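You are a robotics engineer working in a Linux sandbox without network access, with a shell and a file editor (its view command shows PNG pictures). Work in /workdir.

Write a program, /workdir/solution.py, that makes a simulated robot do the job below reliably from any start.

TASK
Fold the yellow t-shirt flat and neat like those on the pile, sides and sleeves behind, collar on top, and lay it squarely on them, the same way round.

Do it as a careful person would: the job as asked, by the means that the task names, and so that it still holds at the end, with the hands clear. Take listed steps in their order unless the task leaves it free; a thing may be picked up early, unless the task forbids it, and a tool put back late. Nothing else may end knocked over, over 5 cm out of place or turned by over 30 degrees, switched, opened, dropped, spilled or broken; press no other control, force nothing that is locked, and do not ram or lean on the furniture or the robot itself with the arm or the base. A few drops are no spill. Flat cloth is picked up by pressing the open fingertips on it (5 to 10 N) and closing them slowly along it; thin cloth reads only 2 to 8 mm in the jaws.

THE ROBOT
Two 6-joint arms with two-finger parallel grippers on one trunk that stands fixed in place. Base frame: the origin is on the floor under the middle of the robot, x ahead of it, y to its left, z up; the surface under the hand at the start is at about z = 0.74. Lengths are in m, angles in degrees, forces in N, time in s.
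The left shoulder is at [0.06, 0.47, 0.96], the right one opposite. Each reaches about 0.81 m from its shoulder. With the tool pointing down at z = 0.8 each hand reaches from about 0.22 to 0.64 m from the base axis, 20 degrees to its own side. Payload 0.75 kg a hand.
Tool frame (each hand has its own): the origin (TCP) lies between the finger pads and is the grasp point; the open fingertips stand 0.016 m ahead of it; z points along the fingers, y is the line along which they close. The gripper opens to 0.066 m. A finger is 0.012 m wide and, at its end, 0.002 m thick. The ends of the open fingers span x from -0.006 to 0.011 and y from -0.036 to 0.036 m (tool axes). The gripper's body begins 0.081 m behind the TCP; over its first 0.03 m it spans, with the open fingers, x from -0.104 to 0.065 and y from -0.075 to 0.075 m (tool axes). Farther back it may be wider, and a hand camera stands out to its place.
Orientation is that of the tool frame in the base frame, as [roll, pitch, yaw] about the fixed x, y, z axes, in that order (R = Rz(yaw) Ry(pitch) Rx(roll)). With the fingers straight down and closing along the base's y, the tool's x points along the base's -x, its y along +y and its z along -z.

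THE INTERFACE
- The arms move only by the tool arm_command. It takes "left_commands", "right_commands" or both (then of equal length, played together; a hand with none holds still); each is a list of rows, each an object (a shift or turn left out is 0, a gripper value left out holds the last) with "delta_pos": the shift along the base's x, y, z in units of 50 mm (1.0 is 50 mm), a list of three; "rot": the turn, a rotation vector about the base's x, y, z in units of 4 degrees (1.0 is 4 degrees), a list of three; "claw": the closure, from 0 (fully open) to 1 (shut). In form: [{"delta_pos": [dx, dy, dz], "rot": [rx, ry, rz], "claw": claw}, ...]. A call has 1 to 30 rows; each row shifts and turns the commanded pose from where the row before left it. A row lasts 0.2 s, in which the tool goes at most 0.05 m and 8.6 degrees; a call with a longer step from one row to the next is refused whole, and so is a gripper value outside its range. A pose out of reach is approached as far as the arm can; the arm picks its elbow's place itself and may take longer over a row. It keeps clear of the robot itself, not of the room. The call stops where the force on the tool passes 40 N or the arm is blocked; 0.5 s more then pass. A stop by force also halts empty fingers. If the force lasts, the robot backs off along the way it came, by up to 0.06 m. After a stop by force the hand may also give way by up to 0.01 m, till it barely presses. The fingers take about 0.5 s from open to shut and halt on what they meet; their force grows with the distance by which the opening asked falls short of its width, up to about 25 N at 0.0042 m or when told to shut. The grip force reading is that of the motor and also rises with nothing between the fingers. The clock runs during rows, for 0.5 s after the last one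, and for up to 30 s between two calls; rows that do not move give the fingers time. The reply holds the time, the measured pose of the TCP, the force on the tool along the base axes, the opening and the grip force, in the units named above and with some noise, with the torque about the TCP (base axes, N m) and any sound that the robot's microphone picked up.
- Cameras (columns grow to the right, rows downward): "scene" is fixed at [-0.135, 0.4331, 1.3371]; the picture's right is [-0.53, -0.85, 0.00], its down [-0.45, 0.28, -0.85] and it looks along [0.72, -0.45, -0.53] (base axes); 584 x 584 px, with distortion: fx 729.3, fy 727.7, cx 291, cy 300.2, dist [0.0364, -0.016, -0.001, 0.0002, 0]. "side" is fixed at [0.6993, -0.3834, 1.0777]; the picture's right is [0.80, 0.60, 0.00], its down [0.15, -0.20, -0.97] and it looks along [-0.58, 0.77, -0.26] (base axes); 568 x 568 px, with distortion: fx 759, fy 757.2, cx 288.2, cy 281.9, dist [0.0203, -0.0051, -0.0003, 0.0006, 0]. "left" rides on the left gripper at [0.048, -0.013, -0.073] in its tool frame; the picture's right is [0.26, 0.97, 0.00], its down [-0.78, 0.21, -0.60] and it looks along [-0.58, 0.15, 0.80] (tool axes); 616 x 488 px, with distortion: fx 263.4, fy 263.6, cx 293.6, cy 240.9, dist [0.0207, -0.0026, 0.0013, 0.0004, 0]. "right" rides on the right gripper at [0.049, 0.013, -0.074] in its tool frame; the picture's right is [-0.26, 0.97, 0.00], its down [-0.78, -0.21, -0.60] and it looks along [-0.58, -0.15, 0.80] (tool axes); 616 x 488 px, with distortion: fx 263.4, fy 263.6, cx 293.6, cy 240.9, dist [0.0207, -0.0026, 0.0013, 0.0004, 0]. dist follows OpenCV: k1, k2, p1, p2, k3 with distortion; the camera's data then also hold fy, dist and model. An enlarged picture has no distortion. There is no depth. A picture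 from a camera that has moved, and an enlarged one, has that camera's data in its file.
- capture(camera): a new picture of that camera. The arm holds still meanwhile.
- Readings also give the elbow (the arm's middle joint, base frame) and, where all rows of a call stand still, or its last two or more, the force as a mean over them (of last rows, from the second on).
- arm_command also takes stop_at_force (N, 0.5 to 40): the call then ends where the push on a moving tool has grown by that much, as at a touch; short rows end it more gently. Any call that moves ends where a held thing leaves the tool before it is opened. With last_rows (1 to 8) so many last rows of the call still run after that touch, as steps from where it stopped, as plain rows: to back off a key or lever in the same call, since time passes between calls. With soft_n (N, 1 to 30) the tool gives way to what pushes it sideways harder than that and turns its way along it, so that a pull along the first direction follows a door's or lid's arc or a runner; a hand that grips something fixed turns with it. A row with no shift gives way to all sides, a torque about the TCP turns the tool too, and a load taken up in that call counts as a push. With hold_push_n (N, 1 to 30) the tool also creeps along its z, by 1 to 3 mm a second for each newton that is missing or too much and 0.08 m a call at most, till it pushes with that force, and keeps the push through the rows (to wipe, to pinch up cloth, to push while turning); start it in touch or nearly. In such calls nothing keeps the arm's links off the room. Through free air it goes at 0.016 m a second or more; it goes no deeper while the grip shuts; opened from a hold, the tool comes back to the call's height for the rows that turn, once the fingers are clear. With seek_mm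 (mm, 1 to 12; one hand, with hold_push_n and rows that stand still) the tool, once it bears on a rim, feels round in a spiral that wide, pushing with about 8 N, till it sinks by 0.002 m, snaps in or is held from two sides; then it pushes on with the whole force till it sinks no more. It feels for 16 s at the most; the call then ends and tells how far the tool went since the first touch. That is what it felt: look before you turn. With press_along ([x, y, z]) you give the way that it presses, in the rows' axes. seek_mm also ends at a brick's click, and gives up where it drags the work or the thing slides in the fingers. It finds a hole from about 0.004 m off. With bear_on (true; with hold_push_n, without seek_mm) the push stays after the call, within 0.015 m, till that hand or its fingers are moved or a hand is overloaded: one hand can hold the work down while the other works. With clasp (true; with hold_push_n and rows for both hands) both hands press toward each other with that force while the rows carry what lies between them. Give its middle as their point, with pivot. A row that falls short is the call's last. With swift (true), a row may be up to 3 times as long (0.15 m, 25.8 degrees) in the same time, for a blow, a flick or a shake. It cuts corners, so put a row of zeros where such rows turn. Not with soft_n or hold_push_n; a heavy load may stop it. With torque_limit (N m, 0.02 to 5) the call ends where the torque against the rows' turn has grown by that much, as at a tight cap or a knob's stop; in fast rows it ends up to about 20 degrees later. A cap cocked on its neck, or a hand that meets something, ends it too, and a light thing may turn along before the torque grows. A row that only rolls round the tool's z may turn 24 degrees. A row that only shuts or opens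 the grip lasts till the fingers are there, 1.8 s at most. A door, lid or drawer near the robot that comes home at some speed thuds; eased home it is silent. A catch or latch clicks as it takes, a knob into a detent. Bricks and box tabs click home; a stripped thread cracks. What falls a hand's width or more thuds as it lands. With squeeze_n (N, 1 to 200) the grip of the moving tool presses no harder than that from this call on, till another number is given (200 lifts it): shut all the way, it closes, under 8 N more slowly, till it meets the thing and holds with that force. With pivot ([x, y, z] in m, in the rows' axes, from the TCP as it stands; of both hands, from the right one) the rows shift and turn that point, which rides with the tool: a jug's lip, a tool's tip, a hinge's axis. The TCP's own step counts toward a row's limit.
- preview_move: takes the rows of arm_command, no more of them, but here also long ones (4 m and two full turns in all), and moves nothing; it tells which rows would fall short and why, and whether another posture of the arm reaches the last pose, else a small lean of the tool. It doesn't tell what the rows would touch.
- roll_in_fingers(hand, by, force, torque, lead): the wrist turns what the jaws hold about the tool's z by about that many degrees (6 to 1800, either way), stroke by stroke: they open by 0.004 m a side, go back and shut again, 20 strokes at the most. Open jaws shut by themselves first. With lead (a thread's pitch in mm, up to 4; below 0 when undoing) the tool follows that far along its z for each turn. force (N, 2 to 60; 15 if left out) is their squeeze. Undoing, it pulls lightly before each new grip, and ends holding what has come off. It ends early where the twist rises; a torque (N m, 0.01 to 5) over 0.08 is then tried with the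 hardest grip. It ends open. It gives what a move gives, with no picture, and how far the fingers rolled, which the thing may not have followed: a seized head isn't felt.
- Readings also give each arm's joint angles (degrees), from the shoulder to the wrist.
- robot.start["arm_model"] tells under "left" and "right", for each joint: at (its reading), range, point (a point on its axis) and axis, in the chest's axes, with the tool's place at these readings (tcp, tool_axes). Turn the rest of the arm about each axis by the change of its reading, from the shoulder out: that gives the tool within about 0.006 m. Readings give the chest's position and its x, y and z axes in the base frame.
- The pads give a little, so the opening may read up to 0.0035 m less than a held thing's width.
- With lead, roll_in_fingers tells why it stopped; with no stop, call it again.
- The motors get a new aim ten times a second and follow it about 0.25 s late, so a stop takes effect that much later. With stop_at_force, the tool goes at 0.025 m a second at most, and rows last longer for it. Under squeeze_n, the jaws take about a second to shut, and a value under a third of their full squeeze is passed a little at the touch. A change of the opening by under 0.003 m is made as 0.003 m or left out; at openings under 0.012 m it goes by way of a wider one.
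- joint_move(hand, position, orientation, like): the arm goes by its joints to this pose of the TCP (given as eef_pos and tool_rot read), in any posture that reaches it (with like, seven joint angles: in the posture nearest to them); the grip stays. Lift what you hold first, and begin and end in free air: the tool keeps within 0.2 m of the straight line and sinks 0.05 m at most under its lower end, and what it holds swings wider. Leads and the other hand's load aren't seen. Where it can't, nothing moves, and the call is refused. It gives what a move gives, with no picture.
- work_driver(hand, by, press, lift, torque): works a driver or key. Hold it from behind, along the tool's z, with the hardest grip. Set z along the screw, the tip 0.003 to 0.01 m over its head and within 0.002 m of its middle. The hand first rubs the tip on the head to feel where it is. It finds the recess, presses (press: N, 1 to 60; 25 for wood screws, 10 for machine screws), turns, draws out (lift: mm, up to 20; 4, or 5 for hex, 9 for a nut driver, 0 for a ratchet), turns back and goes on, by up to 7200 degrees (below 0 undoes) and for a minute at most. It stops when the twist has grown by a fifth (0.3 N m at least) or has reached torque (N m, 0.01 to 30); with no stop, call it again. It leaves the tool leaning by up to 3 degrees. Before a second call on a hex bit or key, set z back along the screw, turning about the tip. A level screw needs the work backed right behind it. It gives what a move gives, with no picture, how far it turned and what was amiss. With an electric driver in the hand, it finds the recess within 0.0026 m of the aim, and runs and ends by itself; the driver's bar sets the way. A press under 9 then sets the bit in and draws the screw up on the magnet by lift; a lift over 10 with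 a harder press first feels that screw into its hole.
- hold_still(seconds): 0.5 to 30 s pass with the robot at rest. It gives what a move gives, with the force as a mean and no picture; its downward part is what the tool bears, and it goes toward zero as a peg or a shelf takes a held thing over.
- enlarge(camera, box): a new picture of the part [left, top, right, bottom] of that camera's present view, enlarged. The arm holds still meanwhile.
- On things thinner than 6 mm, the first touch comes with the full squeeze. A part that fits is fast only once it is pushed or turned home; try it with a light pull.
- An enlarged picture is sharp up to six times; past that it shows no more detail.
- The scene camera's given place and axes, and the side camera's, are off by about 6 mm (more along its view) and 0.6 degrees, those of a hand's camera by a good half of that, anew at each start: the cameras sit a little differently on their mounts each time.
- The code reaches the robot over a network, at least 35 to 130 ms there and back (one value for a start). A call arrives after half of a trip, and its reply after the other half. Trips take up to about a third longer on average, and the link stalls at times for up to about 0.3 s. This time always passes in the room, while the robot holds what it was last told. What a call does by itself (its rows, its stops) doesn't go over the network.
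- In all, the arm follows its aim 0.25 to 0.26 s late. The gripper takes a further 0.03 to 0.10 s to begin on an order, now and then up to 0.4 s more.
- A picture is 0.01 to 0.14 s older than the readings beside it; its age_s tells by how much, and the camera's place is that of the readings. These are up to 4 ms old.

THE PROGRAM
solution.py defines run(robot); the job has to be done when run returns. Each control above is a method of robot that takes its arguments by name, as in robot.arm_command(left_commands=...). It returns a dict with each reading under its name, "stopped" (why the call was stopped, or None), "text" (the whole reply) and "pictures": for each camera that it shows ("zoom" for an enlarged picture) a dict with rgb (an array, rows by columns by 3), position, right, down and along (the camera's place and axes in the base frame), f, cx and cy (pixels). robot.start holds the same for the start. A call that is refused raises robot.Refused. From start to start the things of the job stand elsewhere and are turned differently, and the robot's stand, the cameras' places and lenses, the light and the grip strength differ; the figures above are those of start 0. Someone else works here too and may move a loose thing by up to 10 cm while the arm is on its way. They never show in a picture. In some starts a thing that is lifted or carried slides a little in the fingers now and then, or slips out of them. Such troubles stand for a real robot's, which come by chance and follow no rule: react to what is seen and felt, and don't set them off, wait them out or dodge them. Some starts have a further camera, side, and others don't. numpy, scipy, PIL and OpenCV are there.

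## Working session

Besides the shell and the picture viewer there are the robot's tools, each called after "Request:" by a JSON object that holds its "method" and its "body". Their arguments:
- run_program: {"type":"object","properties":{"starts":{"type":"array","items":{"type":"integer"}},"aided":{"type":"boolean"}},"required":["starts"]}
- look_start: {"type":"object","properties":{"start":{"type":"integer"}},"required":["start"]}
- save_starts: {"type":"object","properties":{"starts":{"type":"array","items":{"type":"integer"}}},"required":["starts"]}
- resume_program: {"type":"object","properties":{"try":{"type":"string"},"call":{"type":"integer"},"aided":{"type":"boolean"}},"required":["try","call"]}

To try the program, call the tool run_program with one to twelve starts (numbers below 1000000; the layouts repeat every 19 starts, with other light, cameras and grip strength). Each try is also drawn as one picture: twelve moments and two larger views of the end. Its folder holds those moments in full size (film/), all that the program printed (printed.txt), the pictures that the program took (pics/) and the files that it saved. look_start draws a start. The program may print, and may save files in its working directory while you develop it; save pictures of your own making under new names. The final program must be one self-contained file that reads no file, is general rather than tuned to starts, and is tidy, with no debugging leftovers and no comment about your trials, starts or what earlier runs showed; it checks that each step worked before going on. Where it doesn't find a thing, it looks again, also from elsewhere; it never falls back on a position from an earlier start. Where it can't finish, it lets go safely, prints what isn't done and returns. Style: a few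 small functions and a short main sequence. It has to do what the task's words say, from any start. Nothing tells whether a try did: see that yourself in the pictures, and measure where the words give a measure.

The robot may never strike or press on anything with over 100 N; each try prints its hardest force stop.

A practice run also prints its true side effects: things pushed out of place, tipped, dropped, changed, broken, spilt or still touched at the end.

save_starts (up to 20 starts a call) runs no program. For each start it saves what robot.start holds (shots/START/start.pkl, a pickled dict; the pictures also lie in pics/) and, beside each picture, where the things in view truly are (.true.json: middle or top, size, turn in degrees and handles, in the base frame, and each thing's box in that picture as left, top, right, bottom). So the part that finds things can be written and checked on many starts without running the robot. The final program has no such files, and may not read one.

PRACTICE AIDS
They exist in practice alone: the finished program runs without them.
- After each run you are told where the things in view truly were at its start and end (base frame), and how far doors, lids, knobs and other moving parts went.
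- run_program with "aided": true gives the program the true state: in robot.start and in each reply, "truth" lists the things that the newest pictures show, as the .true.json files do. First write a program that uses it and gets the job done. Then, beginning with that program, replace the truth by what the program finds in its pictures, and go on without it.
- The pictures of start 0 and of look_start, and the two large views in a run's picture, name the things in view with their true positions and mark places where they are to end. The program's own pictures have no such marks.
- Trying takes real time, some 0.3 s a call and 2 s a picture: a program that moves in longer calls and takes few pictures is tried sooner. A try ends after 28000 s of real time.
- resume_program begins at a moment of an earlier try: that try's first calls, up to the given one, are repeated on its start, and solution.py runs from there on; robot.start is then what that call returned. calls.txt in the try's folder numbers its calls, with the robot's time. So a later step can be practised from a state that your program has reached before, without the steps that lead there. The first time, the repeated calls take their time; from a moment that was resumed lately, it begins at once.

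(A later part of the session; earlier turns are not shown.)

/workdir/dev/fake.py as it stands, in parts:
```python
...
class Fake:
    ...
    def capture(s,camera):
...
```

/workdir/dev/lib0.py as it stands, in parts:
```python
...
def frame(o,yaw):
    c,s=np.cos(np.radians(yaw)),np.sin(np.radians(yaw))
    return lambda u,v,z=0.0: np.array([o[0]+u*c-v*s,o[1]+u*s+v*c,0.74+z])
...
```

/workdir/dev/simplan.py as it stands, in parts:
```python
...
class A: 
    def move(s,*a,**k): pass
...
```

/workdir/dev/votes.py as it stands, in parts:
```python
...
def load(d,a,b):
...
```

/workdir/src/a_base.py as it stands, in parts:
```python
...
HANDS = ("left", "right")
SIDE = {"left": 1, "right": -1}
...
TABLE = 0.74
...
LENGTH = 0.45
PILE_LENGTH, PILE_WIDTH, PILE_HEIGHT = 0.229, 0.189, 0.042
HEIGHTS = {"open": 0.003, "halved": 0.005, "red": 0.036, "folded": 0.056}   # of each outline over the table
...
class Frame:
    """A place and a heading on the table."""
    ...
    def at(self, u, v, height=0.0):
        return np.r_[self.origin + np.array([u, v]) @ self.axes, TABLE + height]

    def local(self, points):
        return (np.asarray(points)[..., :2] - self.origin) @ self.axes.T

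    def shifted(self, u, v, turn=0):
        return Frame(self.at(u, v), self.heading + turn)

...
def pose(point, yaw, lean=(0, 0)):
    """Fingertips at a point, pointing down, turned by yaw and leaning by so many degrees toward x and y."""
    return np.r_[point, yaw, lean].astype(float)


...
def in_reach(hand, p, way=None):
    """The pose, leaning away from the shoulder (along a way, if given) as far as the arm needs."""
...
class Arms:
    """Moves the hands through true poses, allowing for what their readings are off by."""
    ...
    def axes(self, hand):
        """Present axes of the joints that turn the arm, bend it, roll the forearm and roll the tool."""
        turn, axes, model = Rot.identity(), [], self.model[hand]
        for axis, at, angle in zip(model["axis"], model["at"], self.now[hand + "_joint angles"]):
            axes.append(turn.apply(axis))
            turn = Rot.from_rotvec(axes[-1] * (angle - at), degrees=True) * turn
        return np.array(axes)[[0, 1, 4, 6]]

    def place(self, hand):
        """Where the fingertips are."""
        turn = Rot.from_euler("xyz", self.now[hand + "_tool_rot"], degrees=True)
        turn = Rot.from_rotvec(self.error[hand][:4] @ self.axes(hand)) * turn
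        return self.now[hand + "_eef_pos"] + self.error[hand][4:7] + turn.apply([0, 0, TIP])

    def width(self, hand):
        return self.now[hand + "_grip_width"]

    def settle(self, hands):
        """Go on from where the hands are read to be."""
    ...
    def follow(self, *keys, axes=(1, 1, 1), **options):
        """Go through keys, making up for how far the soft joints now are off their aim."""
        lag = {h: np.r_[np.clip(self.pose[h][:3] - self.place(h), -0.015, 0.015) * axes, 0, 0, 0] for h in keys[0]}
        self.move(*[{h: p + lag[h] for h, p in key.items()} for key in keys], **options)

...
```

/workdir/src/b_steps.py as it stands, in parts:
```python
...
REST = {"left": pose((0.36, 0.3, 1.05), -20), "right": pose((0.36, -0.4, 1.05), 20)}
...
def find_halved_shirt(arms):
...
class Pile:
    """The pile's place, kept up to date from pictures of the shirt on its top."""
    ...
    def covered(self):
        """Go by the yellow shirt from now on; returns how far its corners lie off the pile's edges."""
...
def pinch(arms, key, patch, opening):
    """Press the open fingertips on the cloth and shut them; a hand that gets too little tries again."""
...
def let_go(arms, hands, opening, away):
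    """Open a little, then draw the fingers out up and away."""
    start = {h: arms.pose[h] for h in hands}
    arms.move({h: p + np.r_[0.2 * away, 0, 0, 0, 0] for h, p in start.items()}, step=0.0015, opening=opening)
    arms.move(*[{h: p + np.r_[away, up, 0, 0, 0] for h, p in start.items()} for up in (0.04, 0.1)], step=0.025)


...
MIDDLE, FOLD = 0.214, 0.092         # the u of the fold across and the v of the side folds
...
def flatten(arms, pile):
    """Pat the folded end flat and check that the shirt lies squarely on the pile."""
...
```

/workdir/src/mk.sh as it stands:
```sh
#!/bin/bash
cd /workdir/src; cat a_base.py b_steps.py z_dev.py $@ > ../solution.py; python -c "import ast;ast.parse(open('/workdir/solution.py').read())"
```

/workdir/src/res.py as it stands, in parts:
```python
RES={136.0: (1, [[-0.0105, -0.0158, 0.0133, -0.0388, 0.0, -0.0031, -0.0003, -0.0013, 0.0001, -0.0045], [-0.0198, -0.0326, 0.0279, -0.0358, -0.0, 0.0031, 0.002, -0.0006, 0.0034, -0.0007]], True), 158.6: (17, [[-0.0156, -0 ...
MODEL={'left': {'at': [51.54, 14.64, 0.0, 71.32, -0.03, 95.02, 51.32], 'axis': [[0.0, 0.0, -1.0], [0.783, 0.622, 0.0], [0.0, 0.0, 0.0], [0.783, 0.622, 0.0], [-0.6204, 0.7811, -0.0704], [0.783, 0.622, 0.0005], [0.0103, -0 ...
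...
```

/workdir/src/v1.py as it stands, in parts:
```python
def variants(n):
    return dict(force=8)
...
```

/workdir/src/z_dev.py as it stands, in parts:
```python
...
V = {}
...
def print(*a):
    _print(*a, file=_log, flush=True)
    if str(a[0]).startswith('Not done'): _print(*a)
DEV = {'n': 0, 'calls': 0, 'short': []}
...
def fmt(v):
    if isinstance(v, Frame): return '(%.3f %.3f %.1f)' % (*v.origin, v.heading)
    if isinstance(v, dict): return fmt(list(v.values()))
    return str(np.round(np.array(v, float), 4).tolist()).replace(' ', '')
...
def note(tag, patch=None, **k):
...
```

```bash
cd /workdir; python dev/lay.py 032 031; cat dev/lay.py; cat dev/res.sh; cat dev/first.py; ls runs | tail -30
```

```text
39 0.409 -0.114 -20.1 fold 218 lean [33. -6.] z [-15 -22] TL TR BL BR -12,  6 -20, -2  -1,-14  -3, -2 neck 11 top 29
41 0.388 -0.122 -16.0 fold 210 lean [ 34. -12.] z [-15 -18] TL TR BL BR  -8,  2 -21, -1  -7,-26  -1, -8 neck -11 top 32
42 0.366 -0.128 -21.4 fold 207 lean [32. -7.] z [-12 -17] TL TR BL BR -19,  1 -27,  5   0,-39   4,  3 neck -4 top 40
44 0.400 -0.119 -22.7 fold 208 lean [32. -4.] z [-14 -19] TL TR BL BR -12,  5 -22,  8 -19,  7   2,-15 neck -8 top 30
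46 0.391 -0.122 -14.6 fold 212 lean [ 34. -13.] z [-14 -18] TL TR BL BR -14,  9 -16, -3 -16,  0 -10,-14 neck 4 top 30
47 0.388 -0.120 -15.4 fold 210 lean [ 33. -12.] z [-12 -17] TL TR BL BR -20,  3 -22,  3  -6,-22  -2, -6 neck -11 top 42
48 0.374 -0.117 -21.1 fold 213 lean [30. -4.] z [-13 -18] TL TR BL BR  -9,-22 -19, -6   2,-39 -11, -7 neck -2 top 39
50 0.406 -0.129 -13.9 fold 208 lean [ 36. -16.] z [-15 -20] TL TR BL BR  -5,-11 -18, -3 -11,-28  -4, -5 neck 4 top 35
52 0.387 -0.119 -16.3 fold 207 lean [ 33. -10.] z [-14 -22] TL TR BL BR -16,  5 -23,  8 -17,-32   1,-17 neck -6 top 46
54 0.401 -0.122 -17.2 fold 217 lean [ 35. -11.] z [-14 -23] TL TR BL BR   9,-12 -26, -0 -26, -8  -6,-30 neck -7 top 29
56 0.417 -0.120 -19.6 fold 210 lean [34. -7.] z [-14 -21] TL TR BL BR -10,  5 -20, -0  -4,-18  -4, -4 neck 2 top 32
57 0.412 -0.118 -17.3 fold 215 lean [ 35. -10.] z [-12 -19] TL TR BL BR  -9, -1 -21,  0 -16, -1  -6,-16 neck -7 top 29
0 0.420 -0.123 -19.3 fold 225 lean [ 37. -11.] z [-15 -22] 
2 0.377 -0.125 -18.9 fold 207 lean [ 33. -10.] z [-14 -20] 
4 0.486 -0.132 -11.4 fold 200 lean [ 46. -27.] z [-16 -25] 
5 0.431 -0.118 -12.8 fold 205 lean [ 37. -18.] z [-15 -21] 
7 0.380 -0.120 -16.3 fold 214 lean [ 33. -13.] z [-14 -21] 
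11 0.417 -0.114 -12.2 fold 210 lean [ 36. -17.] z [-16 -26] 
13 0.380 -0.129 -14.1 fold 208 lean [ 35. -18.] z [-14 -17] 
15 0.434 -0.120 -13.7 fold 209 lean [ 38. -17.] z [-14 -22] 
17 0.446 -0.122 -12.1 fold 207 lean [ 40. -21.] z [-18 -22] 
18 0.444 -0.128 -14.4 fold 209 lean [ 40. -19.] z [-15 -25] 
import sys,glob,re,numpy as np
def loc(p,h,q): c,s=np.cos(np.radians(h)),np.sin(np.radians(h)); d=np.subtract(q[:2],p[:2]); return np.array([c*d[0]+s*d[1],-s*d[0]+c*d[1]])
for r in [r for a in sys.argv[1:] for r in sorted(glob.glob('/workdir/runs/'+a+'_*'),key=lambda p:int(p.split('start')[1]))]:
    T=open(r+'/log.txt').read()
    if ' on pile' not in T: continue
    a,b=T.split(' on pile',1); pile=re.findall(r' pile: shirt=\((.*)\)',a)[-1]; P=re.search(r'PILE (.*)',b)[1]; P=eval(P)
    F=re.findall(r'FULL (.*)',b); s=''
    if F and P:
        t=eval(F[-1])[0]; C=np.array([loc(P[0][0],P[0][1],c) for c in t['corners']]); C=np.array([C[np.argmax(C@d)] for d in ((1,1),(1,-1),(-1,1),(-1,-1))])
        s='TL TR BL BR '+' '.join('%3.0f,%3.0f'%tuple(1000*(abs(c)-[0.1145,0.0945])) for c in C)+' neck %.0f'%(1000*loc(P[0][0],P[0][1],t['neck'])[1])+' top %.0f'%(1000*t['top_z']-782)
    m=re.search(r'hang2: .*miss=(\S+)',a); miss=np.round(1000*np.array(eval(m[1]))).astype(int)
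    half=re.findall(r' half: shirt=\((.*)\) fold=(\S+)',a)[-1]
    print(r.split('start')[1],pile,'fold',half[1][2:5],'lean',np.round(eval(re.search(r'lean=(\S+)',b)[1])[0]),'z',miss[:,2],s)
cd /workdir; for r in $(ls -d runs/$1_* | sort -t t -k3 -n); do f=$r/log.txt; echo ${r#*start} $(grep -m1 " half:" $f | grep -o "fold=[0-9.]*") $(grep " pinch:" $f | grep -o "widths=[^ ]*" | sed 's/widths=//; s/0\.00//g') $(grep -m1 " result:" $f | grep -o "length.*") $(grep " offset" $f | grep -o "at=.*") $(grep -A1 -E " result:" $f | grep -oE "top [0-9.]+" | sed 's/top 0.//' | sed -n '1p;2p;$p' | tr '\n' ' '); done
# usage: first.py run tag idx size cols  -> montage of the idx-th map with the tag
import sys,glob,cv2,numpy as np
run,tag,idx,size,c=sys.argv[1],sys.argv[2],int(sys.argv[3]),int(sys.argv[4]),int(sys.argv[5]); I=[]
for r in sorted(glob.glob('/workdir/runs/'+run+'_*'),key=lambda p:int(p.split('start')[1])):
    fs=sorted(glob.glob(r+'/*'+tag+'*.*g'))
    if not fs or idx>=len(fs): continue
    im=cv2.resize(cv2.imread(fs[idx]),(size,size),interpolation=cv2.INTER_AREA); cv2.putText(im,r.split('start')[1],(3,16),0,0.6,(0,255,0),2); I.append(im)
I+=[I[0]*0]*(-len(I)%c)
cv2.imwrite('/workdir/pics/m.png',np.vstack([np.hstack(I[i:i+c]) for i in range(0,len(I),c)]))
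030_start18
030_start2
030_start4
030_start5
030_start7
030_start8
031_start0
031_start10
031_start11
031_start13
031_start15
031_start17
031_start18
031_start2
031_start4
031_start5
031_start7
031_start8
032_start39
032_start41
032_start42
032_start44
032_start46
032_start47
032_start48
032_start50
032_start52
032_start54
032_start56
032_start57
```

```bash
cd /workdir; python dev/first.py 032 result 1 330 4; cat runs/032_start48/log.txt | cut -c1-260
```

```text
V {'force': 8}
#12 t8 open: shirt=(0.192 0.099 4.2) misfit=0.0018
   ERR [[-0.0094,-0.016,-0.0096,0.011,0.0009,-0.0004,0.0003,-0.0017,0.0007,0.0004],[0.0023,0.035,0.0247,-0.1001,-0.0009,0.0004,-0.0026,-0.0009,0.0009,0.0036]]
   TRUE [[0.181,0.265,0.742],[0.205,-0.067,0.742]] gap 0.333 sl [[0.557,-0.128,0.743],[0.521,0.375,0.743]] neck [0.626,0.13,0.742] top 0.748
#22 t20 pinch: widths=[0.0034,0.0029] miss=[[0.0003,-0.0006,0.0001],[0.0061,0.0023,-0.0029]]
#23 t23 hang1: widths=[0.0034,0.0027] z=[1.001,0.9725]
#35 t34 half: shirt=(0.104 0.092 1.4) fold=0.2123 misfit=0.0089 area=0.0816
   TRUE [[0.497,0.279,0.742],[0.509,-0.041,0.742]] gap 0.320 sl [[0.429,-0.093,0.741],[0.452,0.287,0.741]] neck [0.537,0.098,0.742] top 0.771
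#55 t56 half: shirt=(0.394 0.477 -79.2) fold=0.2148 misfit=0.0096 area=0.0805
   TRUE [[0.644,0.122,0.742],[0.336,0.057,0.742]] gap 0.315 sl [[0.269,0.113,0.741],[0.64,0.173,0.741]] neck [0.474,0.047,0.742] top 0.77
#62 t62 pile: shirt=(0.329 -0.403 4.4) length=0.2195 width=0.1795
   PILE [([0.33, -0.399], 4.0), ([0.331, -0.394], 1.0)]
#62 t62 plan: cost=5.5089 arcs=[[0.0,1.0,0.2882,-27.9822]]
#62 t62 push: hand=-1.0 ahead=[0.0,1.0] far=0.2882 aside=0.0 turn=-27.9822 goal=(0.377 -0.119 -23.6)
#70 t72 z0: z=-0.0013
#72 t74 z: z=0.0053 lag=0.0002 f=[1.0,0.0,2.0]
#73 t75 z: z=0.001 lag=0.005 f=[3.0,-0.0,-4.0]
#74 t76 z: z=0.0051 lag=0.0041 f=[4.0,-1.0,-3.0]
#75 t77 z: z=0.0053 lag=0.0044 f=[2.0,-0.0,-2.0]
#76 t79 z: z=0.0071 lag=0.003 f=[-2.0,-1.0,1.0]
#77 t80 z: z=0.0075 lag=0.0031 f=[-3.0,-3.0,2.0]
#78 t81 z: z=0.0072 lag=0.0039 f=[-4.0,-2.0,2.0]
#79 t82 pushed: miss=[-0.001,-0.0027,0.009] lean=14.0
#86 t89 pile: shirt=(0.374 -0.117 -21.1) length=0.22 width=0.1805
   PILE [([0.376, -0.121], -22.0), ([0.372, -0.122], -22.0)]
#95 t93 half: shirt=(0.395 0.477 -79.4) fold=0.2138 misfit=0.0106 area=0.0804
   TRUE [[0.644,0.122,0.742],[0.336,0.057,0.742]] gap 0.315 sl [[0.269,0.113,0.741],[0.64,0.173,0.741]] neck [0.474,0.047,0.742] top 0.77
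#104 t108 pinch: widths=[0.0051,0.0062] miss=[[0.0034,-0.0003,-0.0006],[0.0001,0.0049,-0.0025]]
#105 t113 hang2: widths=[0.0046,0.005] miss=[[-0.0009,0.0003,-0.0134],[0.0041,0.006,-0.018]] lean=[45.6393,7.2271]
#108 t119 on pile: widths=[0.0045,0.005] lean=[[30.3037,-3.9523],[-6.0,15.0]]
#117 t130 result: shirt=(0.374 -0.129 -21.5) length=0.2401 width=0.1682
   TRUE [[0.432,-0.186,0.784],[0.435,-0.19,0.79]] gap 0.008 sl [[0.394,-0.089,0.799],[0.414,-0.15,0.782]] neck [0.472,-0.162,0.783] top 0.822
   PILE [([0.376, -0.121], -22.0), ([0.372, -0.122], -22.0)]
#117 t130 offset: at=[0.0045,-0.0109] turn=-0.388 corners=[[0.0017,-0.0003],[0.0005,-0.0205],[0.0095,0.0014],[0.0106,-0.0221]]
   FULL [{'name': 'yellow t-shirt', 'centre': [0.368, -0.126, 0.798], 'corners': [[0.431, -0.239, 0.8], [0.503, -0.095, 0.79], [0.292, -0.026, 0.8], [0.247, -0.155, 0.801]], 'top_z': 0.822, 'own_corners': [[0.432, -0.186, 0.784], [0.435, -0.19, 0.79], [0.394, 
#124 t141 result: shirt=(0.374 -0.130 -20.4) length=0.238 width=0.1691
   TRUE [[0.431,-0.185,0.784],[0.435,-0.19,0.79]] gap 0.009 sl [[0.393,-0.089,0.799],[0.414,-0.15,0.782]] neck [0.47,-0.161,0.783] top 0.821
   PILE [([0.376, -0.121], -22.0), ([0.372, -0.122], -22.0)]
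#124 t141 offset: at=[0.0044,-0.0122] turn=0.7031 corners=[[-0.001,0.0038],[0.0011,-0.0237],[0.01,0.0008],[0.0079,-0.0207]]
   FULL [{'name': 'yellow t-shirt', 'centre': [0.366, -0.127, 0.796], 'corners': [[0.431, -0.239, 0.8], [0.501, -0.093, 0.792], [0.289, -0.026, 0.8], [0.247, -0.163, 0.803]], 'top_z': 0.821, 'own_corners': [[0.431, -0.185, 0.784], [0.435, -0.19, 0.79], [0.393,
#130 t145 result: shirt=(0.374 -0.130 -20.5) length=0.2381 width=0.1688
   TRUE [[0.431,-0.185,0.784],[0.435,-0.19,0.79]] gap 0.009 sl [[0.393,-0.089,0.799],[0.414,-0.15,0.782]] neck [0.47,-0.161,0.783] top 0.821
   PILE [([0.376, -0.121], -22.0), ([0.372, -0.122], -22.0)]
#130 t145 plan: cost=7.3087 arcs=[[-0.0,-1.0,0.065,5.3155],[-0.0,-1.0,0.2246,19.4986]]
#131 t147 push: hand=1.0 ahead=[-0.0,-1.0] far=0.065 aside=0.0 turn=5.3155 goal=(0.353 -0.179 -15.9)
#136 t155 z0: z=0.0044
#138 t156 z: z=0.0074 lag=0.0086 f=[-6.0,5.0,2.0]
#139 t157 z: z=0.0096 lag=0.0089 f=[-6.0,7.0,1.0]
#140 t159 pushed: miss=[0.0005,0.0033,0.0116] lean=22.7223
#148 t168 result: shirt=(0.355 -0.188 -18.0) length=0.2374 width=0.1686
   TRUE [[0.413,-0.239,0.784],[0.417,-0.244,0.79]] gap 0.009 sl [[0.371,-0.145,0.798],[0.395,-0.205,0.782]] neck [0.451,-0.214,0.783] top 0.821
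   PILE [([0.355, -0.177], -19.0), ([0.352, -0.179], -20.0)]
#148 t168 plan: cost=4.1147 arcs=[[-0.0,-1.0,0.229,23.568]]
#148 t168 push: hand=-1.0 ahead=[-0.0,-1.0] far=0.229 aside=0.0 turn=23.568 goal=(0.327 -0.402 4.9)
#154 t177 z0: z=-0.0009
#156 t179 z: z=-0.0009 lag=0.0117 f=[6.0,10.0,-1.0]
#157 t180 z: z=0.0011 lag=0.0146 f=[5.0,8.0,-3.0]
#158 t181 z: z=0.0083 lag=0.0105 f=[4.0,6.0,-2.0]
#159 t182 z: z=0.0138 lag=0.0056 f=[3.0,6.0,-2.0]
#161 t184 z: z=0.0059 lag=0.0054 f=[3.0,5.0,-4.0]
#162 t186 z: z=0.0087 lag=0.0031 f=[3.0,5.0,-2.0]
#163 t187 pushed: miss=[-0.0008,-0.0004,0.01] lean=14.0
#170 t194 result: shirt=(0.326 -0.427 0.8) length=0.2383 width=0.1677
   TRUE [[0.399,-0.452,0.784],[0.404,-0.454,0.79]] gap 0.008 sl [[0.327,-0.377,0.798],[0.369,-0.426,0.782]] neck [0.426,-0.415,0.783] top 0.821
   PILE [([0.323, -0.411], 1.0), ([0.325, -0.409], 1.0)]
wall 1911
```

View /workdir/pics/m.png

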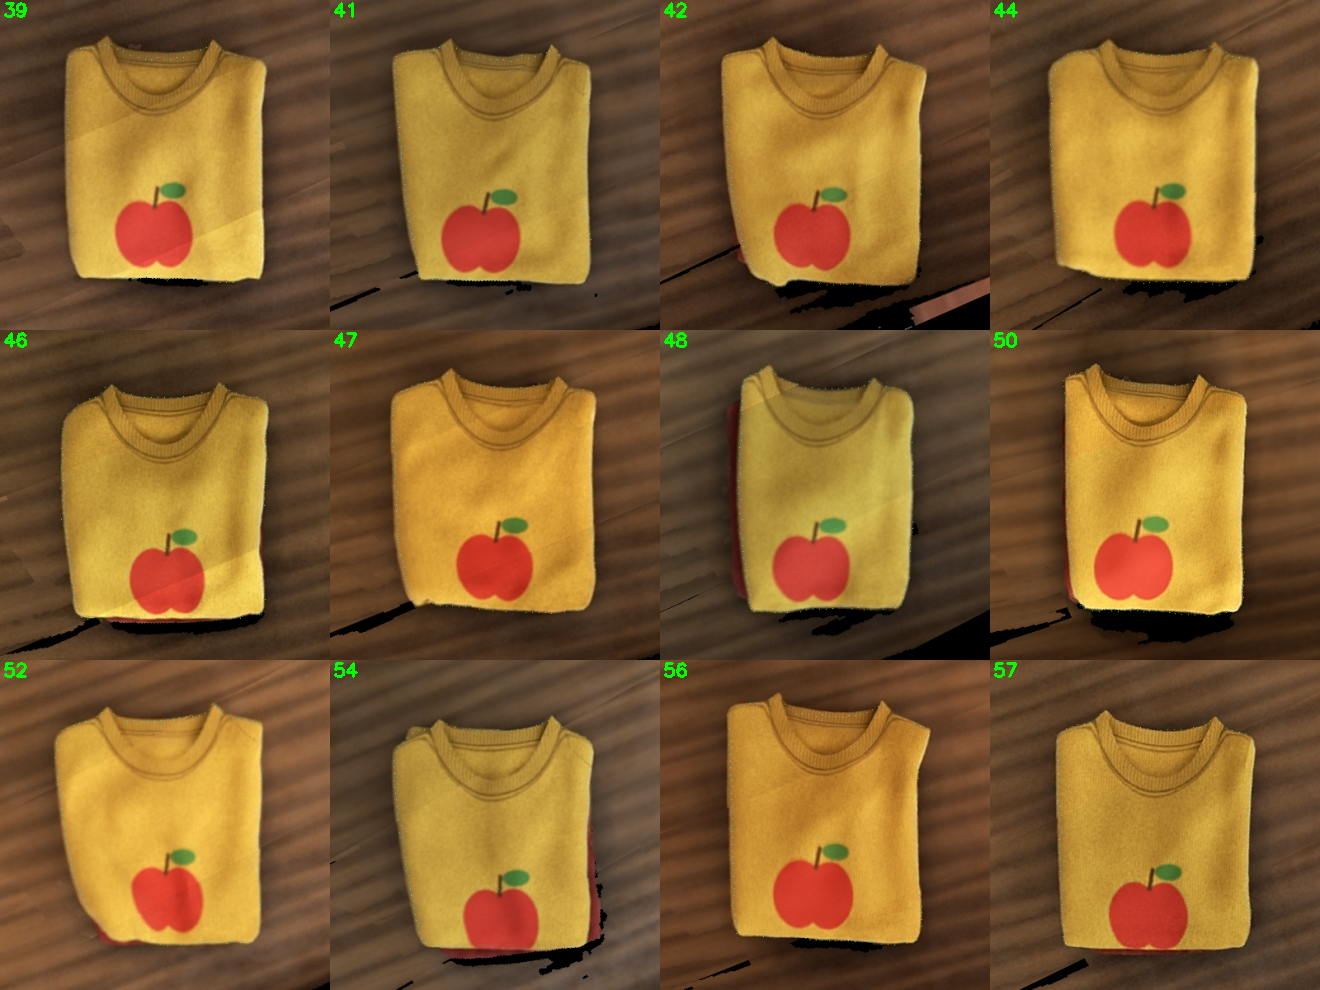

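```bash
cd /workdir; ls runs/032_start52 runs/032_start52/film runs/032_start52/pics | head -70; for s in 39 41 42 44 46 47 48 50 52 54 56 57; do python - <<E
import json,glob
out=[]
for c in ('scene','side'):
    fs=sorted(glob.glob('/workdir/runs/032_start$s/*/*%s*.json'%c))
    fs=[f for f in fs if 'true' not in f]
    if fs:
        d=json.load(open(fs[0])); out.append((c,d.get('position')))
print($s,out)
E
done
```

```text
runs/032_start52:
calls.txt
film
film.png
log.txt
map_01_open.png
map_04_half.png
map_05_half.png
map_06_pile.png
map_14_pile.png
map_21_pile.png
map_31_pile.png
map_38_pile.png
map_39_half.png
map_43_result.png
map_45_result.png
map_47_result.png
map_56_result.png
map_66_result.png
pics
printed.txt
solution.py

runs/032_start52/film:
00_0s.png
01_18s.png
02_36s.png
03_61s.png
04_78s.png
05_97s.png
06_115s.png
07_135s.png
08_160s.png
09_199s.png
10_236s.png
11_270s.png

runs/032_start52/pics:
000_left.json
000_left.png
000_right.json
000_right.png
000_scene.json
000_scene.png
000_side.json
000_side.png
002_left.json
002_left.png
003_right.json
003_right.png
005_left.json
005_left.png
006_right.json
006_right.png
009_left.json
009_left.png
010_right.json
010_right.png
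012_left.json
012_left.png
013_right.json
013_right.png
016_left.json
016_left.png
017_right.json
017_right.png
033_left.json
033_left.png
034_right.json
034_right.png
39 [('scene', [0.6356, 0.3025, 1.4333]), ('side', [0.6978, -0.5255, 1.096])]
41 [('scene', [0.564, -0.5492, 1.2382]), ('side', [0.5083, 0.613, 1.1376])]
42 [('scene', [-0.0526, 0.4079, 1.4494]), ('side', [0.5219, -0.5408, 1.0447])]
44 [('scene', [0.7444, 0.1982, 1.3347]), ('side', [0.7341, -0.5738, 1.03])]
46 [('scene', [0.7321, 0.415, 1.3157]), ('side', [0.1216, 0.6748, 1.1574])]
47 [('scene', [0.6302, -0.4425, 1.2658]), ('side', [0.6919, 0.5255, 1.0853])]
48 [('scene', [-0.0351, 0.3613, 1.4178]), ('side', [0.4781, 0.6906, 1.0247])]
50 [('scene', [-0.1205, -0.402, 1.2755]), ('side', [0.6707, 0.4981, 1.0466])]
52 [('scene', [0.0128, 0.3406, 1.4324]), ('side', [0.596, -0.5575, 1.0718])]
54 [('scene', [-0.1362, -0.409, 1.3088]), ('side', [0.7428, 0.4008, 1.0732])]
56 [('scene', [0.7697, -0.3106, 1.2879]), ('side', [-0.1704, 0.4621, 1.0192])]
57 [('scene', [-0.0728, 0.4308, 1.3513]), ('side', [0.6583, 0.6308, 1.0742])]
```

```bash
cd /workdir; cat > dev/mkres.py <<'E'
# usage: mkres.py run:start ...  -> src/res.py ; resumes at the last arm_command before the last 'half' scan
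import sys,re,pickle,os
R={}
for a in sys.argv[1:]:
    run,s=a.split(':'); d=f'/workdir/runs/{run}_start{s}'; T=open(d+'/log.txt').read().split(' hang2')[0]
    n,pile=re.findall(r'#(\d+) t\d+ pile: shirt=\((.*?)\)',T)[-1]
    pn=re.findall(r'#(\d+) t\d+ pinch',T)[-1]
    sh,end=re.findall(r' half: shirt=\((.*?)\) fold=(\S+)',T)[-1]
    L=[l.split() for l in open(d+'/calls.txt') if l.split()[0].isdigit()]
    err=eval(re.findall(r'ERR (\S+)',T)[-1])
    side=any('side' in f for f in os.listdir(d+'/pics'))
    for stage,c in (('scan',n),('held',pn)):
        l=[l for l in L if int(l[0])<=int(c) and l[3]=='arm_command'][-1]
        R[float(l[1])]=(int(s),stage,err,side,[float(x) for x in pile.split()],[float(x) for x in sh.split()],float(end)); print(s,stage,l[0],l[1])
M=pickle.load(open('/workdir/shots/1/start.pkl','rb'))['arm_model']; M={h:{k:M[h][k] for k in ('at','axis')} for h in ('left','right')}
open('/workdir/src/res.py','w').write('RES=%r\nMODEL=%r\n'%(R,M)+'''
def resumed(robot):
    t=min(RES,key=lambda t:abs(t-robot.start['t'])); s,stage,err,side,pl,sh,end=RES[t]; print('resumed',s,t,robot.start['t'],list(robot.start['pictures']))
    robot.start.setdefault('arm_model',MODEL); robot.start['pictures'].setdefault('scene',None)
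    if side: robot.start['pictures'].setdefault('side',None)
    arms=Arms(robot); arms.error=dict(zip(HANDS,np.array(err))); print('   ERR',fmt(arms.error))
    arms.settle(HANDS)
    V.update(variants(s)); print('V',V)
    pile=Pile(arms); pile.frame=Frame(pl,pl[2]); shirt=Frame(sh,sh[2]); shirt.end=end
    print('#0 t0 pile: shirt=%s'%fmt(pile.frame)); print('#0 t0 half: shirt=%s fold=%s'%(fmt(shirt),end))
    return arms,pile,shirt,stage
''')
E
python dev/mkres.py 032:42 032:48 032:52 032:50 032:54 032:47 032:41; head -5 runs/032_start48/calls.txt; sed -n 100,108p runs/032_start48/calls.txt | cut -c1-150
```

```text
42 scan 121 140.1
42 held 140 161.6
48 scan 85 88.8
48 held 104 108.4
52 scan 141 156.6
52 held 160 178.0
50 scan 88 94.3
50 held 108 114.8
54 scan 101 112.8
54 held 120 129.6
47 scan 101 108.9
47 held 120 125.1
41 scan 105 124.0
41 held 125 145.7
1 1.6 s arm_command
2 1.7 s capture
3 1.8 s capture
4 3.4 s arm_command
5 3.4 s capture
100 99.7 s arm_command
101 100.4 s arm_command
102 101.9 s arm_command
103 102.8 s arm_command
104 108.4 s arm_command
105 113.1 s arm_command
106 115.9 s arm_command
107 118.1 s arm_command
108 119.2 s arm_command
```

```bash
cd /workdir; cat > src/e1.py <<'E'
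def snap(tag):
    arms = DEV['arms']
    if not V.get('snap'): return
    DEV['n'] += 1
    for cam in ('scene', 'side'):
        if cam in arms.robot.start['pictures']:
            p = arms.robot.start.get('cams', {}).get(cam) or DEV.setdefault('cam' + cam, arms.robot.capture(camera=cam)['pictures'][cam])
            d = DEV['top'].at(0.33, 0, 0.13) - np.array(p['position']); z = d @ p['along']
            c = np.array([d @ p['right'], d @ p['down']]) / z * p['f'] + [p['cx'], p['cy']]; r = 0.21 / z * p['f']
            im = arms.robot.capture(camera=cam)['pictures'][cam]['rgb'][:, :, ::-1]
            M = np.array([[200 / r, 0, 200 - c[0] * 200 / r], [0, 200 / r, 200 - c[1] * 200 / r]])
            cv2.imwrite('cam_%s_%02d_%s.jpg' % (cam, DEV['n'], tag), cv2.warpAffine(im, M, (400, 400), flags=cv2.INTER_CUBIC))

def fold_onto_pile(arms, pile, shirt=None):
    held = shirt is not None
    if not held: shirt, patch = find_halved_shirt(arms)
    ends = {"left": shirt.end + V.get('inset', 0.02), "right": min(0.39, 2 * shirt.end - 0.03)}
    top = DEV['top'] = pile.frame.shifted(*V.get('off', (0.006, 0.002, 0))).shifted(-(shirt.end + LENGTH) / 2, 0)
    between = Frame((shirt.at(0.3, 0) + top.at(0.3, 0)) / 2, (shirt.heading + top.heading) / 2).shifted(-0.3, 0)

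    def key(frame, v, height, tip=0, skew=0, up=0, taut=0.002, way=None):
        return {h: in_reach(h, pose(frame.at(u - SIDE[h] * taut, v + skew * (h == "left"), height + up * (h == "left")), frame.heading,
                                    np.array([4 + 10 * SIDE[h], tip]) @ frame.axes), way) for h, u in ends.items()}

    def over(*path):
        return [key(top, v, PILE_HEIGHT + height, *rest) for v, height, *rest in path]

    def where(tag):
        note(tag, at=[np.r_[top.local(arms.place(h))[1], arms.place(h)[2] - TABLE - PILE_HEIGHT] for h in HANDS]); snap(tag)

    if not held: pinch(arms, key(shirt, -FOLD, HEIGHTS["halved"], taut=0, way=shirt.axes[0]), patch, 0.05)
    path = V['path']
    arms.move(key(shirt, 0.03 - FOLD, 0.15), key(shirt, -0.04, 0.25), key(between, 0, 0.385), *over(path[0][0]), step=0.04)
    note("hang2", widths=[arms.width(h) for h in HANDS], miss=[arms.place(h) - arms.pose[h][:3] for h in HANDS], lean=[np.linalg.norm(arms.pose[h][4:]) for h in HANDS])
    where('hang')
    for i, leg in enumerate(path[1:-1]):
        (arms.follow if V.get('follow') else arms.move)(*over(*leg), step=V.get('step', 0.03))
        where('leg%d' % i)
    arms.follow(*over(*path[-1]), axes=(0.7, 0.7, 0.7), step=0.02)
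    note("on pile", widths=[arms.width(h) for h in HANDS], lean=[arms.pose[h][4:] @ top.axes.T for h in HANDS]); where('end')
    let_go(arms, HANDS, 0.03, -0.015 * top.axes[1])
    arms.move({"left": REST["left"]})

def dev_run(robot):
    arms, pile, shirt, stage = resumed(robot)
    fold_onto_pile(arms, pile, shirt if stage == 'held' else None)
    if V.get('pat'): flatten(arms, pile)
    else: pile.covered()
    snap('done')
E
cat > src/v2.py <<'E'
SNAP=()
def variants(n):
    return dict(force=8, snap=1, off=(0.009,0.002,-1.5), path=[[(-0.06,0.35,0,0.015)], [(-0.055,0.33,0,0.015),(-0.01,0.288,0,0.015)], [(0.035,0.245,0,0.015)], [(0.072,0.212,0,0.015)], [(0.11,0.178,0,0.015)], [(0.06,0.135,10,0)], [(0.008,0.095,12,0)], [(-0.045,0.055,15,0)], [(-0.075,0.02,15,0)]])
E
bash src/mk.sh res.py e1.py v2.py
```

```text
(no output)
```

Request:
{"method": "resume_program", "body": {"try": "032_start42", "call": 140, "aided": true}}

```text
start 42: the program ran to its end; ended at 194 s after 58 calls; force stops 1, the hardest at 40 N; side effects: vt pile was pushed out of place; picture: runs/033_start42/film.png
truly, at the start (base frame, m): yellow t-shirt middle [0.452, 0.077, 0.742], its own corners (two of the hem, then the upper outer ends) [[0.234, 0.26, 0.742], [0.209, -0.072, 0.742], [0.548, -0.184, 0.743], [0.585, 0.32, 0.743]], the middle of its top edge [0.654, 0.061, 0.742], 100% lying open; folded red t-shirt middle [0.516, -0.344, 0.771], turned -63.0 degrees; folded teal t-shirt middle [0.512, -0.345, 0.75], turned -66.0 degrees
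truly, at the end (base frame, m): yellow t-shirt middle [0.358, -0.126, 0.796], its own corners (two of the hem, then the upper outer ends) [[0.432, -0.163, 0.783], [0.418, -0.186, 0.783], [0.396, -0.104, 0.797], [0.374, -0.178, 0.782]], the middle of its top edge [0.466, -0.169, 0.783], 28% lying open; folded red t-shirt middle [0.371, -0.126, 0.771], turned -113.0 degrees; folded teal t-shirt middle [0.371, -0.131, 0.75], turned -113.0 degrees
```

Request:
{"method": "resume_program", "body": {"try": "032_start48", "call": 104, "aided": true}}

```text
start 48: the program ran to its end; ended at 136 s after 58 calls; force stops 0; side effects: vt pile was pushed out of place; picture: runs/034_start48/film.png
truly, at the start (base frame, m): yellow t-shirt middle [0.424, 0.115, 0.742], its own corners (two of the hem, then the upper outer ends) [[0.181, 0.265, 0.742], [0.205, -0.067, 0.742], [0.557, -0.128, 0.743], [0.521, 0.375, 0.743]], the middle of its top edge [0.626, 0.13, 0.742], 100% lying open; folded red t-shirt middle [0.33, -0.399, 0.771], turned -86.0 degrees; folded teal t-shirt middle [0.331, -0.394, 0.75], turned -89.0 degrees
truly, at the end (base frame, m): yellow t-shirt middle [0.372, -0.12, 0.797], its own corners (two of the hem, then the upper outer ends) [[0.439, -0.174, 0.783], [0.433, -0.192, 0.79], [0.406, -0.081, 0.799], [0.406, -0.16, 0.783]], the middle of its top edge [0.476, -0.167, 0.783], 27% lying open; folded red t-shirt middle [0.376, -0.121, 0.771], turned -112.0 degrees; folded teal t-shirt middle [0.372, -0.122, 0.75], turned -112.0 degrees
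```

Request:
{"method": "resume_program", "body": {"try": "032_start54", "call": 120, "aided": true}}

```text
start 54: the program ran to its end; ended at 159 s after 58 calls; force stops 0; side effects: vt pile was pushed out of place; picture: runs/035_start54/film.png
truly, at the start (base frame, m): yellow t-shirt middle [0.464, -0.076, 0.742], its own corners (two of the hem, then the upper outer ends) [[0.248, 0.11, 0.742], [0.219, -0.222, 0.742], [0.557, -0.337, 0.743], [0.6, 0.166, 0.743]], the middle of its top edge [0.666, -0.093, 0.742], 100% lying open; folded red t-shirt middle [0.445, -0.492, 0.771], turned -79.0 degrees; folded teal t-shirt middle [0.445, -0.482, 0.75], turned -81.0 degrees
truly, at the end (base frame, m): yellow t-shirt middle [0.407, -0.112, 0.794], its own corners (two of the hem, then the upper outer ends) [[0.515, -0.137, 0.783], [0.492, -0.165, 0.786], [0.453, -0.08, 0.791], [0.429, -0.163, 0.783]], the middle of its top edge [0.502, -0.158, 0.796], 27% lying open; folded red t-shirt middle [0.403, -0.121, 0.771], turned -107.0 degrees; folded teal t-shirt middle [0.401, -0.126, 0.75], turned -107.0 degrees
```

```bash
cd /workdir; cat > dev/seq.py <<'E'
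# usage: seq.py rundir cam size cols -> pics/m.png
import sys,glob,cv2,numpy as np
size,c=int(sys.argv[1]),int(sys.argv[2]); I=[]
for a in sys.argv[3:]:
    r,cam=a.split(':'); r=glob.glob('/workdir/runs/'+r+'_*')[0] if '_' not in r else '/workdir/runs/'+r
    for f in sorted(glob.glob(r+'/cam_%s_*.jpg'%cam))+sorted(glob.glob(r+'/map_*result*'))[-1:]:
        im=cv2.resize(cv2.imread(f),(size,size),interpolation=cv2.INTER_AREA); cv2.putText(im,r.split('start')[1]+' '+f.split('_')[-1][:-4],(3,16),0,0.5,(0,255,0),1); I.append(im)
    I+=[I[0]*0]*(-len(I)%c)
cv2.imwrite('/workdir/pics/m.png',np.vstack([np.hstack(I[i:i+c]) for i in range(0,len(I),c)]))
E
python dev/lay.py 033 034 035; grep -hE " (hang|leg.|end):" runs/033_start42/log.txt; python dev/seq.py 380 4 033:scene
```

```text
42 0.366 -0.128 -21.4 fold 207 lean [31. -6.] z [-13 -16] TL TR BL BR  -7,-17 -24,  4   0,-27  -0, -3 neck -2 top 37
48 0.374 -0.117 -21.1 fold 213 lean [30. -4.] z [-14 -19] TL TR BL BR   0,-23 -19, -3 -13,-39  -6,-15 neck -5 top 48
54 0.401 -0.122 -17.2 fold 217 lean [ 34. -10.] z [-15 -23] TL TR BL BR  12,-21 -28,  0 -26,  8  -8,-35 neck -6 top 32
#1 t166 hang: at=[[-0.0431,0.3367],[-0.0573,0.3339]]
#6 t168 leg0: at=[[0.0059,0.28],[-0.014,0.2805]]
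#11 t170 leg1: at=[[0.0517,0.2352],[0.029,0.2339]]
#16 t172 leg2: at=[[0.0882,0.1913],[0.0663,0.1994]]
#21 t174 leg3: at=[[0.1273,0.1577],[0.1038,0.1658]]
#26 t176 leg4: at=[[0.0618,0.124],[0.0532,0.112]]
#31 t178 leg5: at=[[0.011,0.0835],[0.0039,0.0754]]
#36 t180 leg6: at=[[-0.0402,0.0435],[-0.05,0.0393]]
#41 t182 end: at=[[-0.0736,0.0183],[-0.0762,0.0159]]
```

View /workdir/pics/m.png

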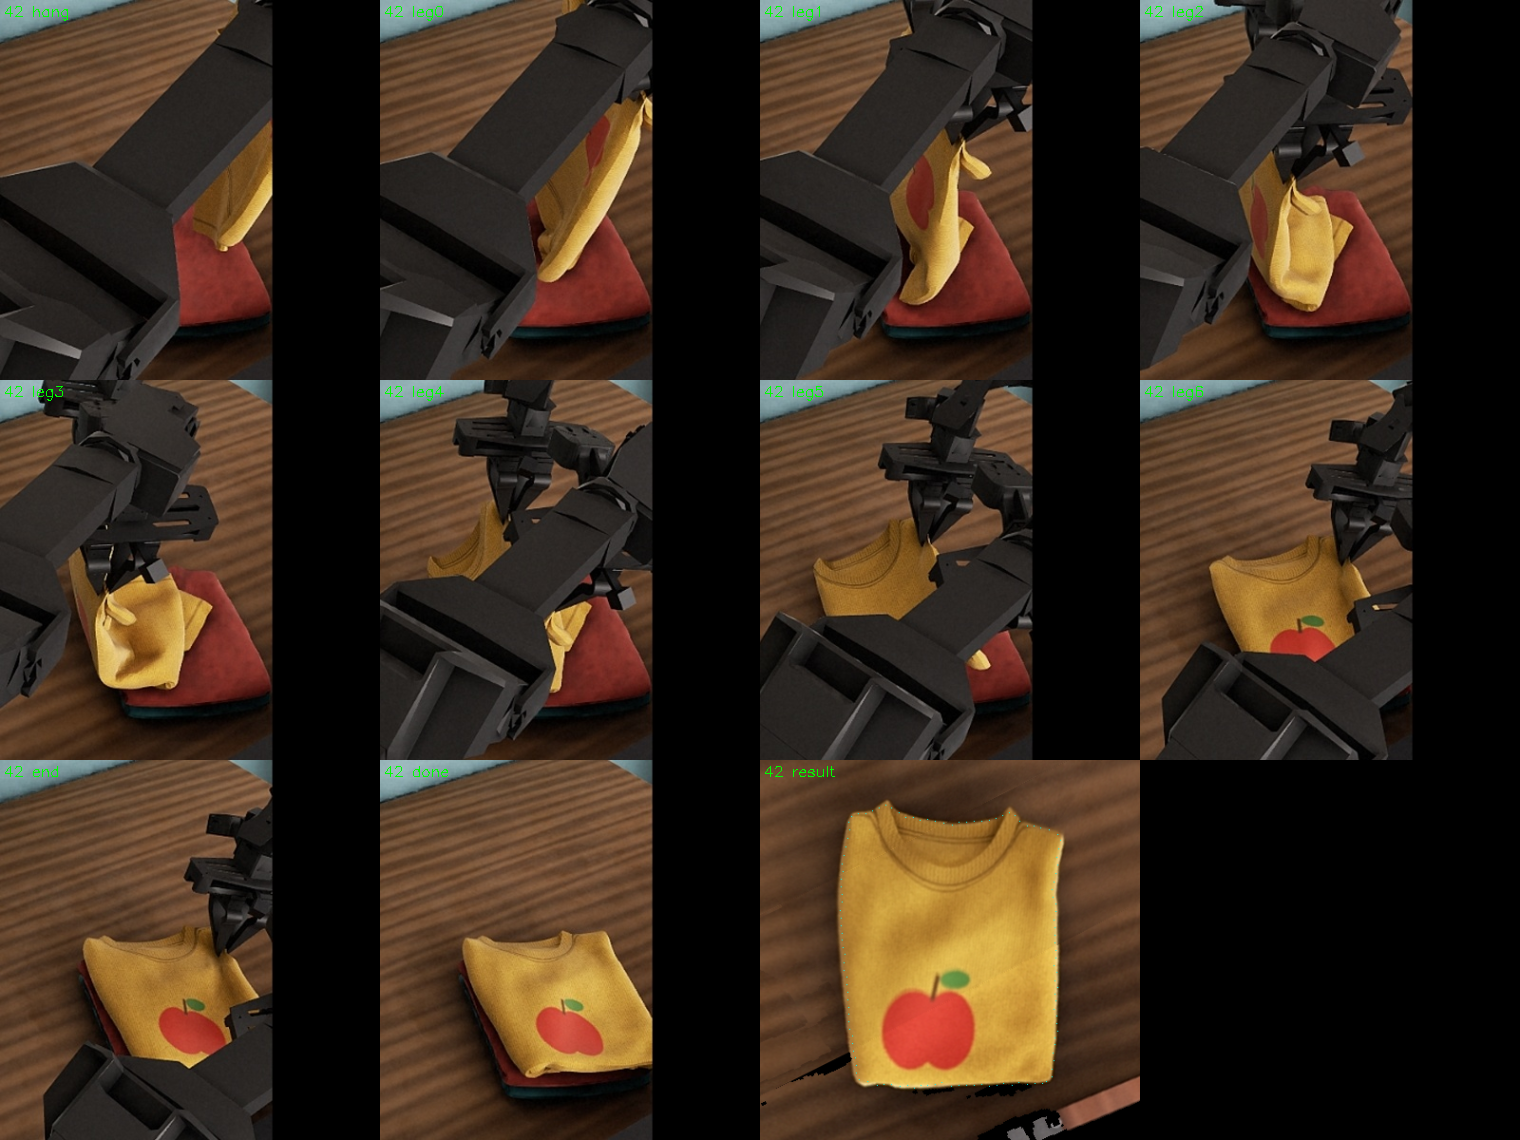

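```bash
cd /workdir; python dev/seq.py 330 6 035:scene 035:side; cp pics/m.png pics/m2.png;  python dev/seq.py 330 6 034:scene 033:side; grep -hE " (hang|leg.|end):" runs/035_start54/log.txt
```

```text
#1 t134 hang: at=[[-0.0459,0.3353],[-0.0551,0.327]]
#6 t136 leg0: at=[[0.0038,0.281],[-0.0151,0.2763]]
#11 t138 leg1: at=[[0.0512,0.2359],[0.0329,0.2344]]
#16 t139 leg2: at=[[0.0858,0.2084],[0.07,0.2004]]
#21 t141 leg3: at=[[0.1255,0.1584],[0.1071,0.1643]]
#26 t142 leg4: at=[[0.0627,0.126],[0.0576,0.1244]]
#31 t144 leg5: at=[[0.0121,0.0849],[0.0037,0.0716]]
#36 t145 leg6: at=[[-0.0412,0.046],[-0.0497,0.0336]]
#41 t147 end: at=[[-0.0718,0.0218],[-0.0732,0.0134]]
```

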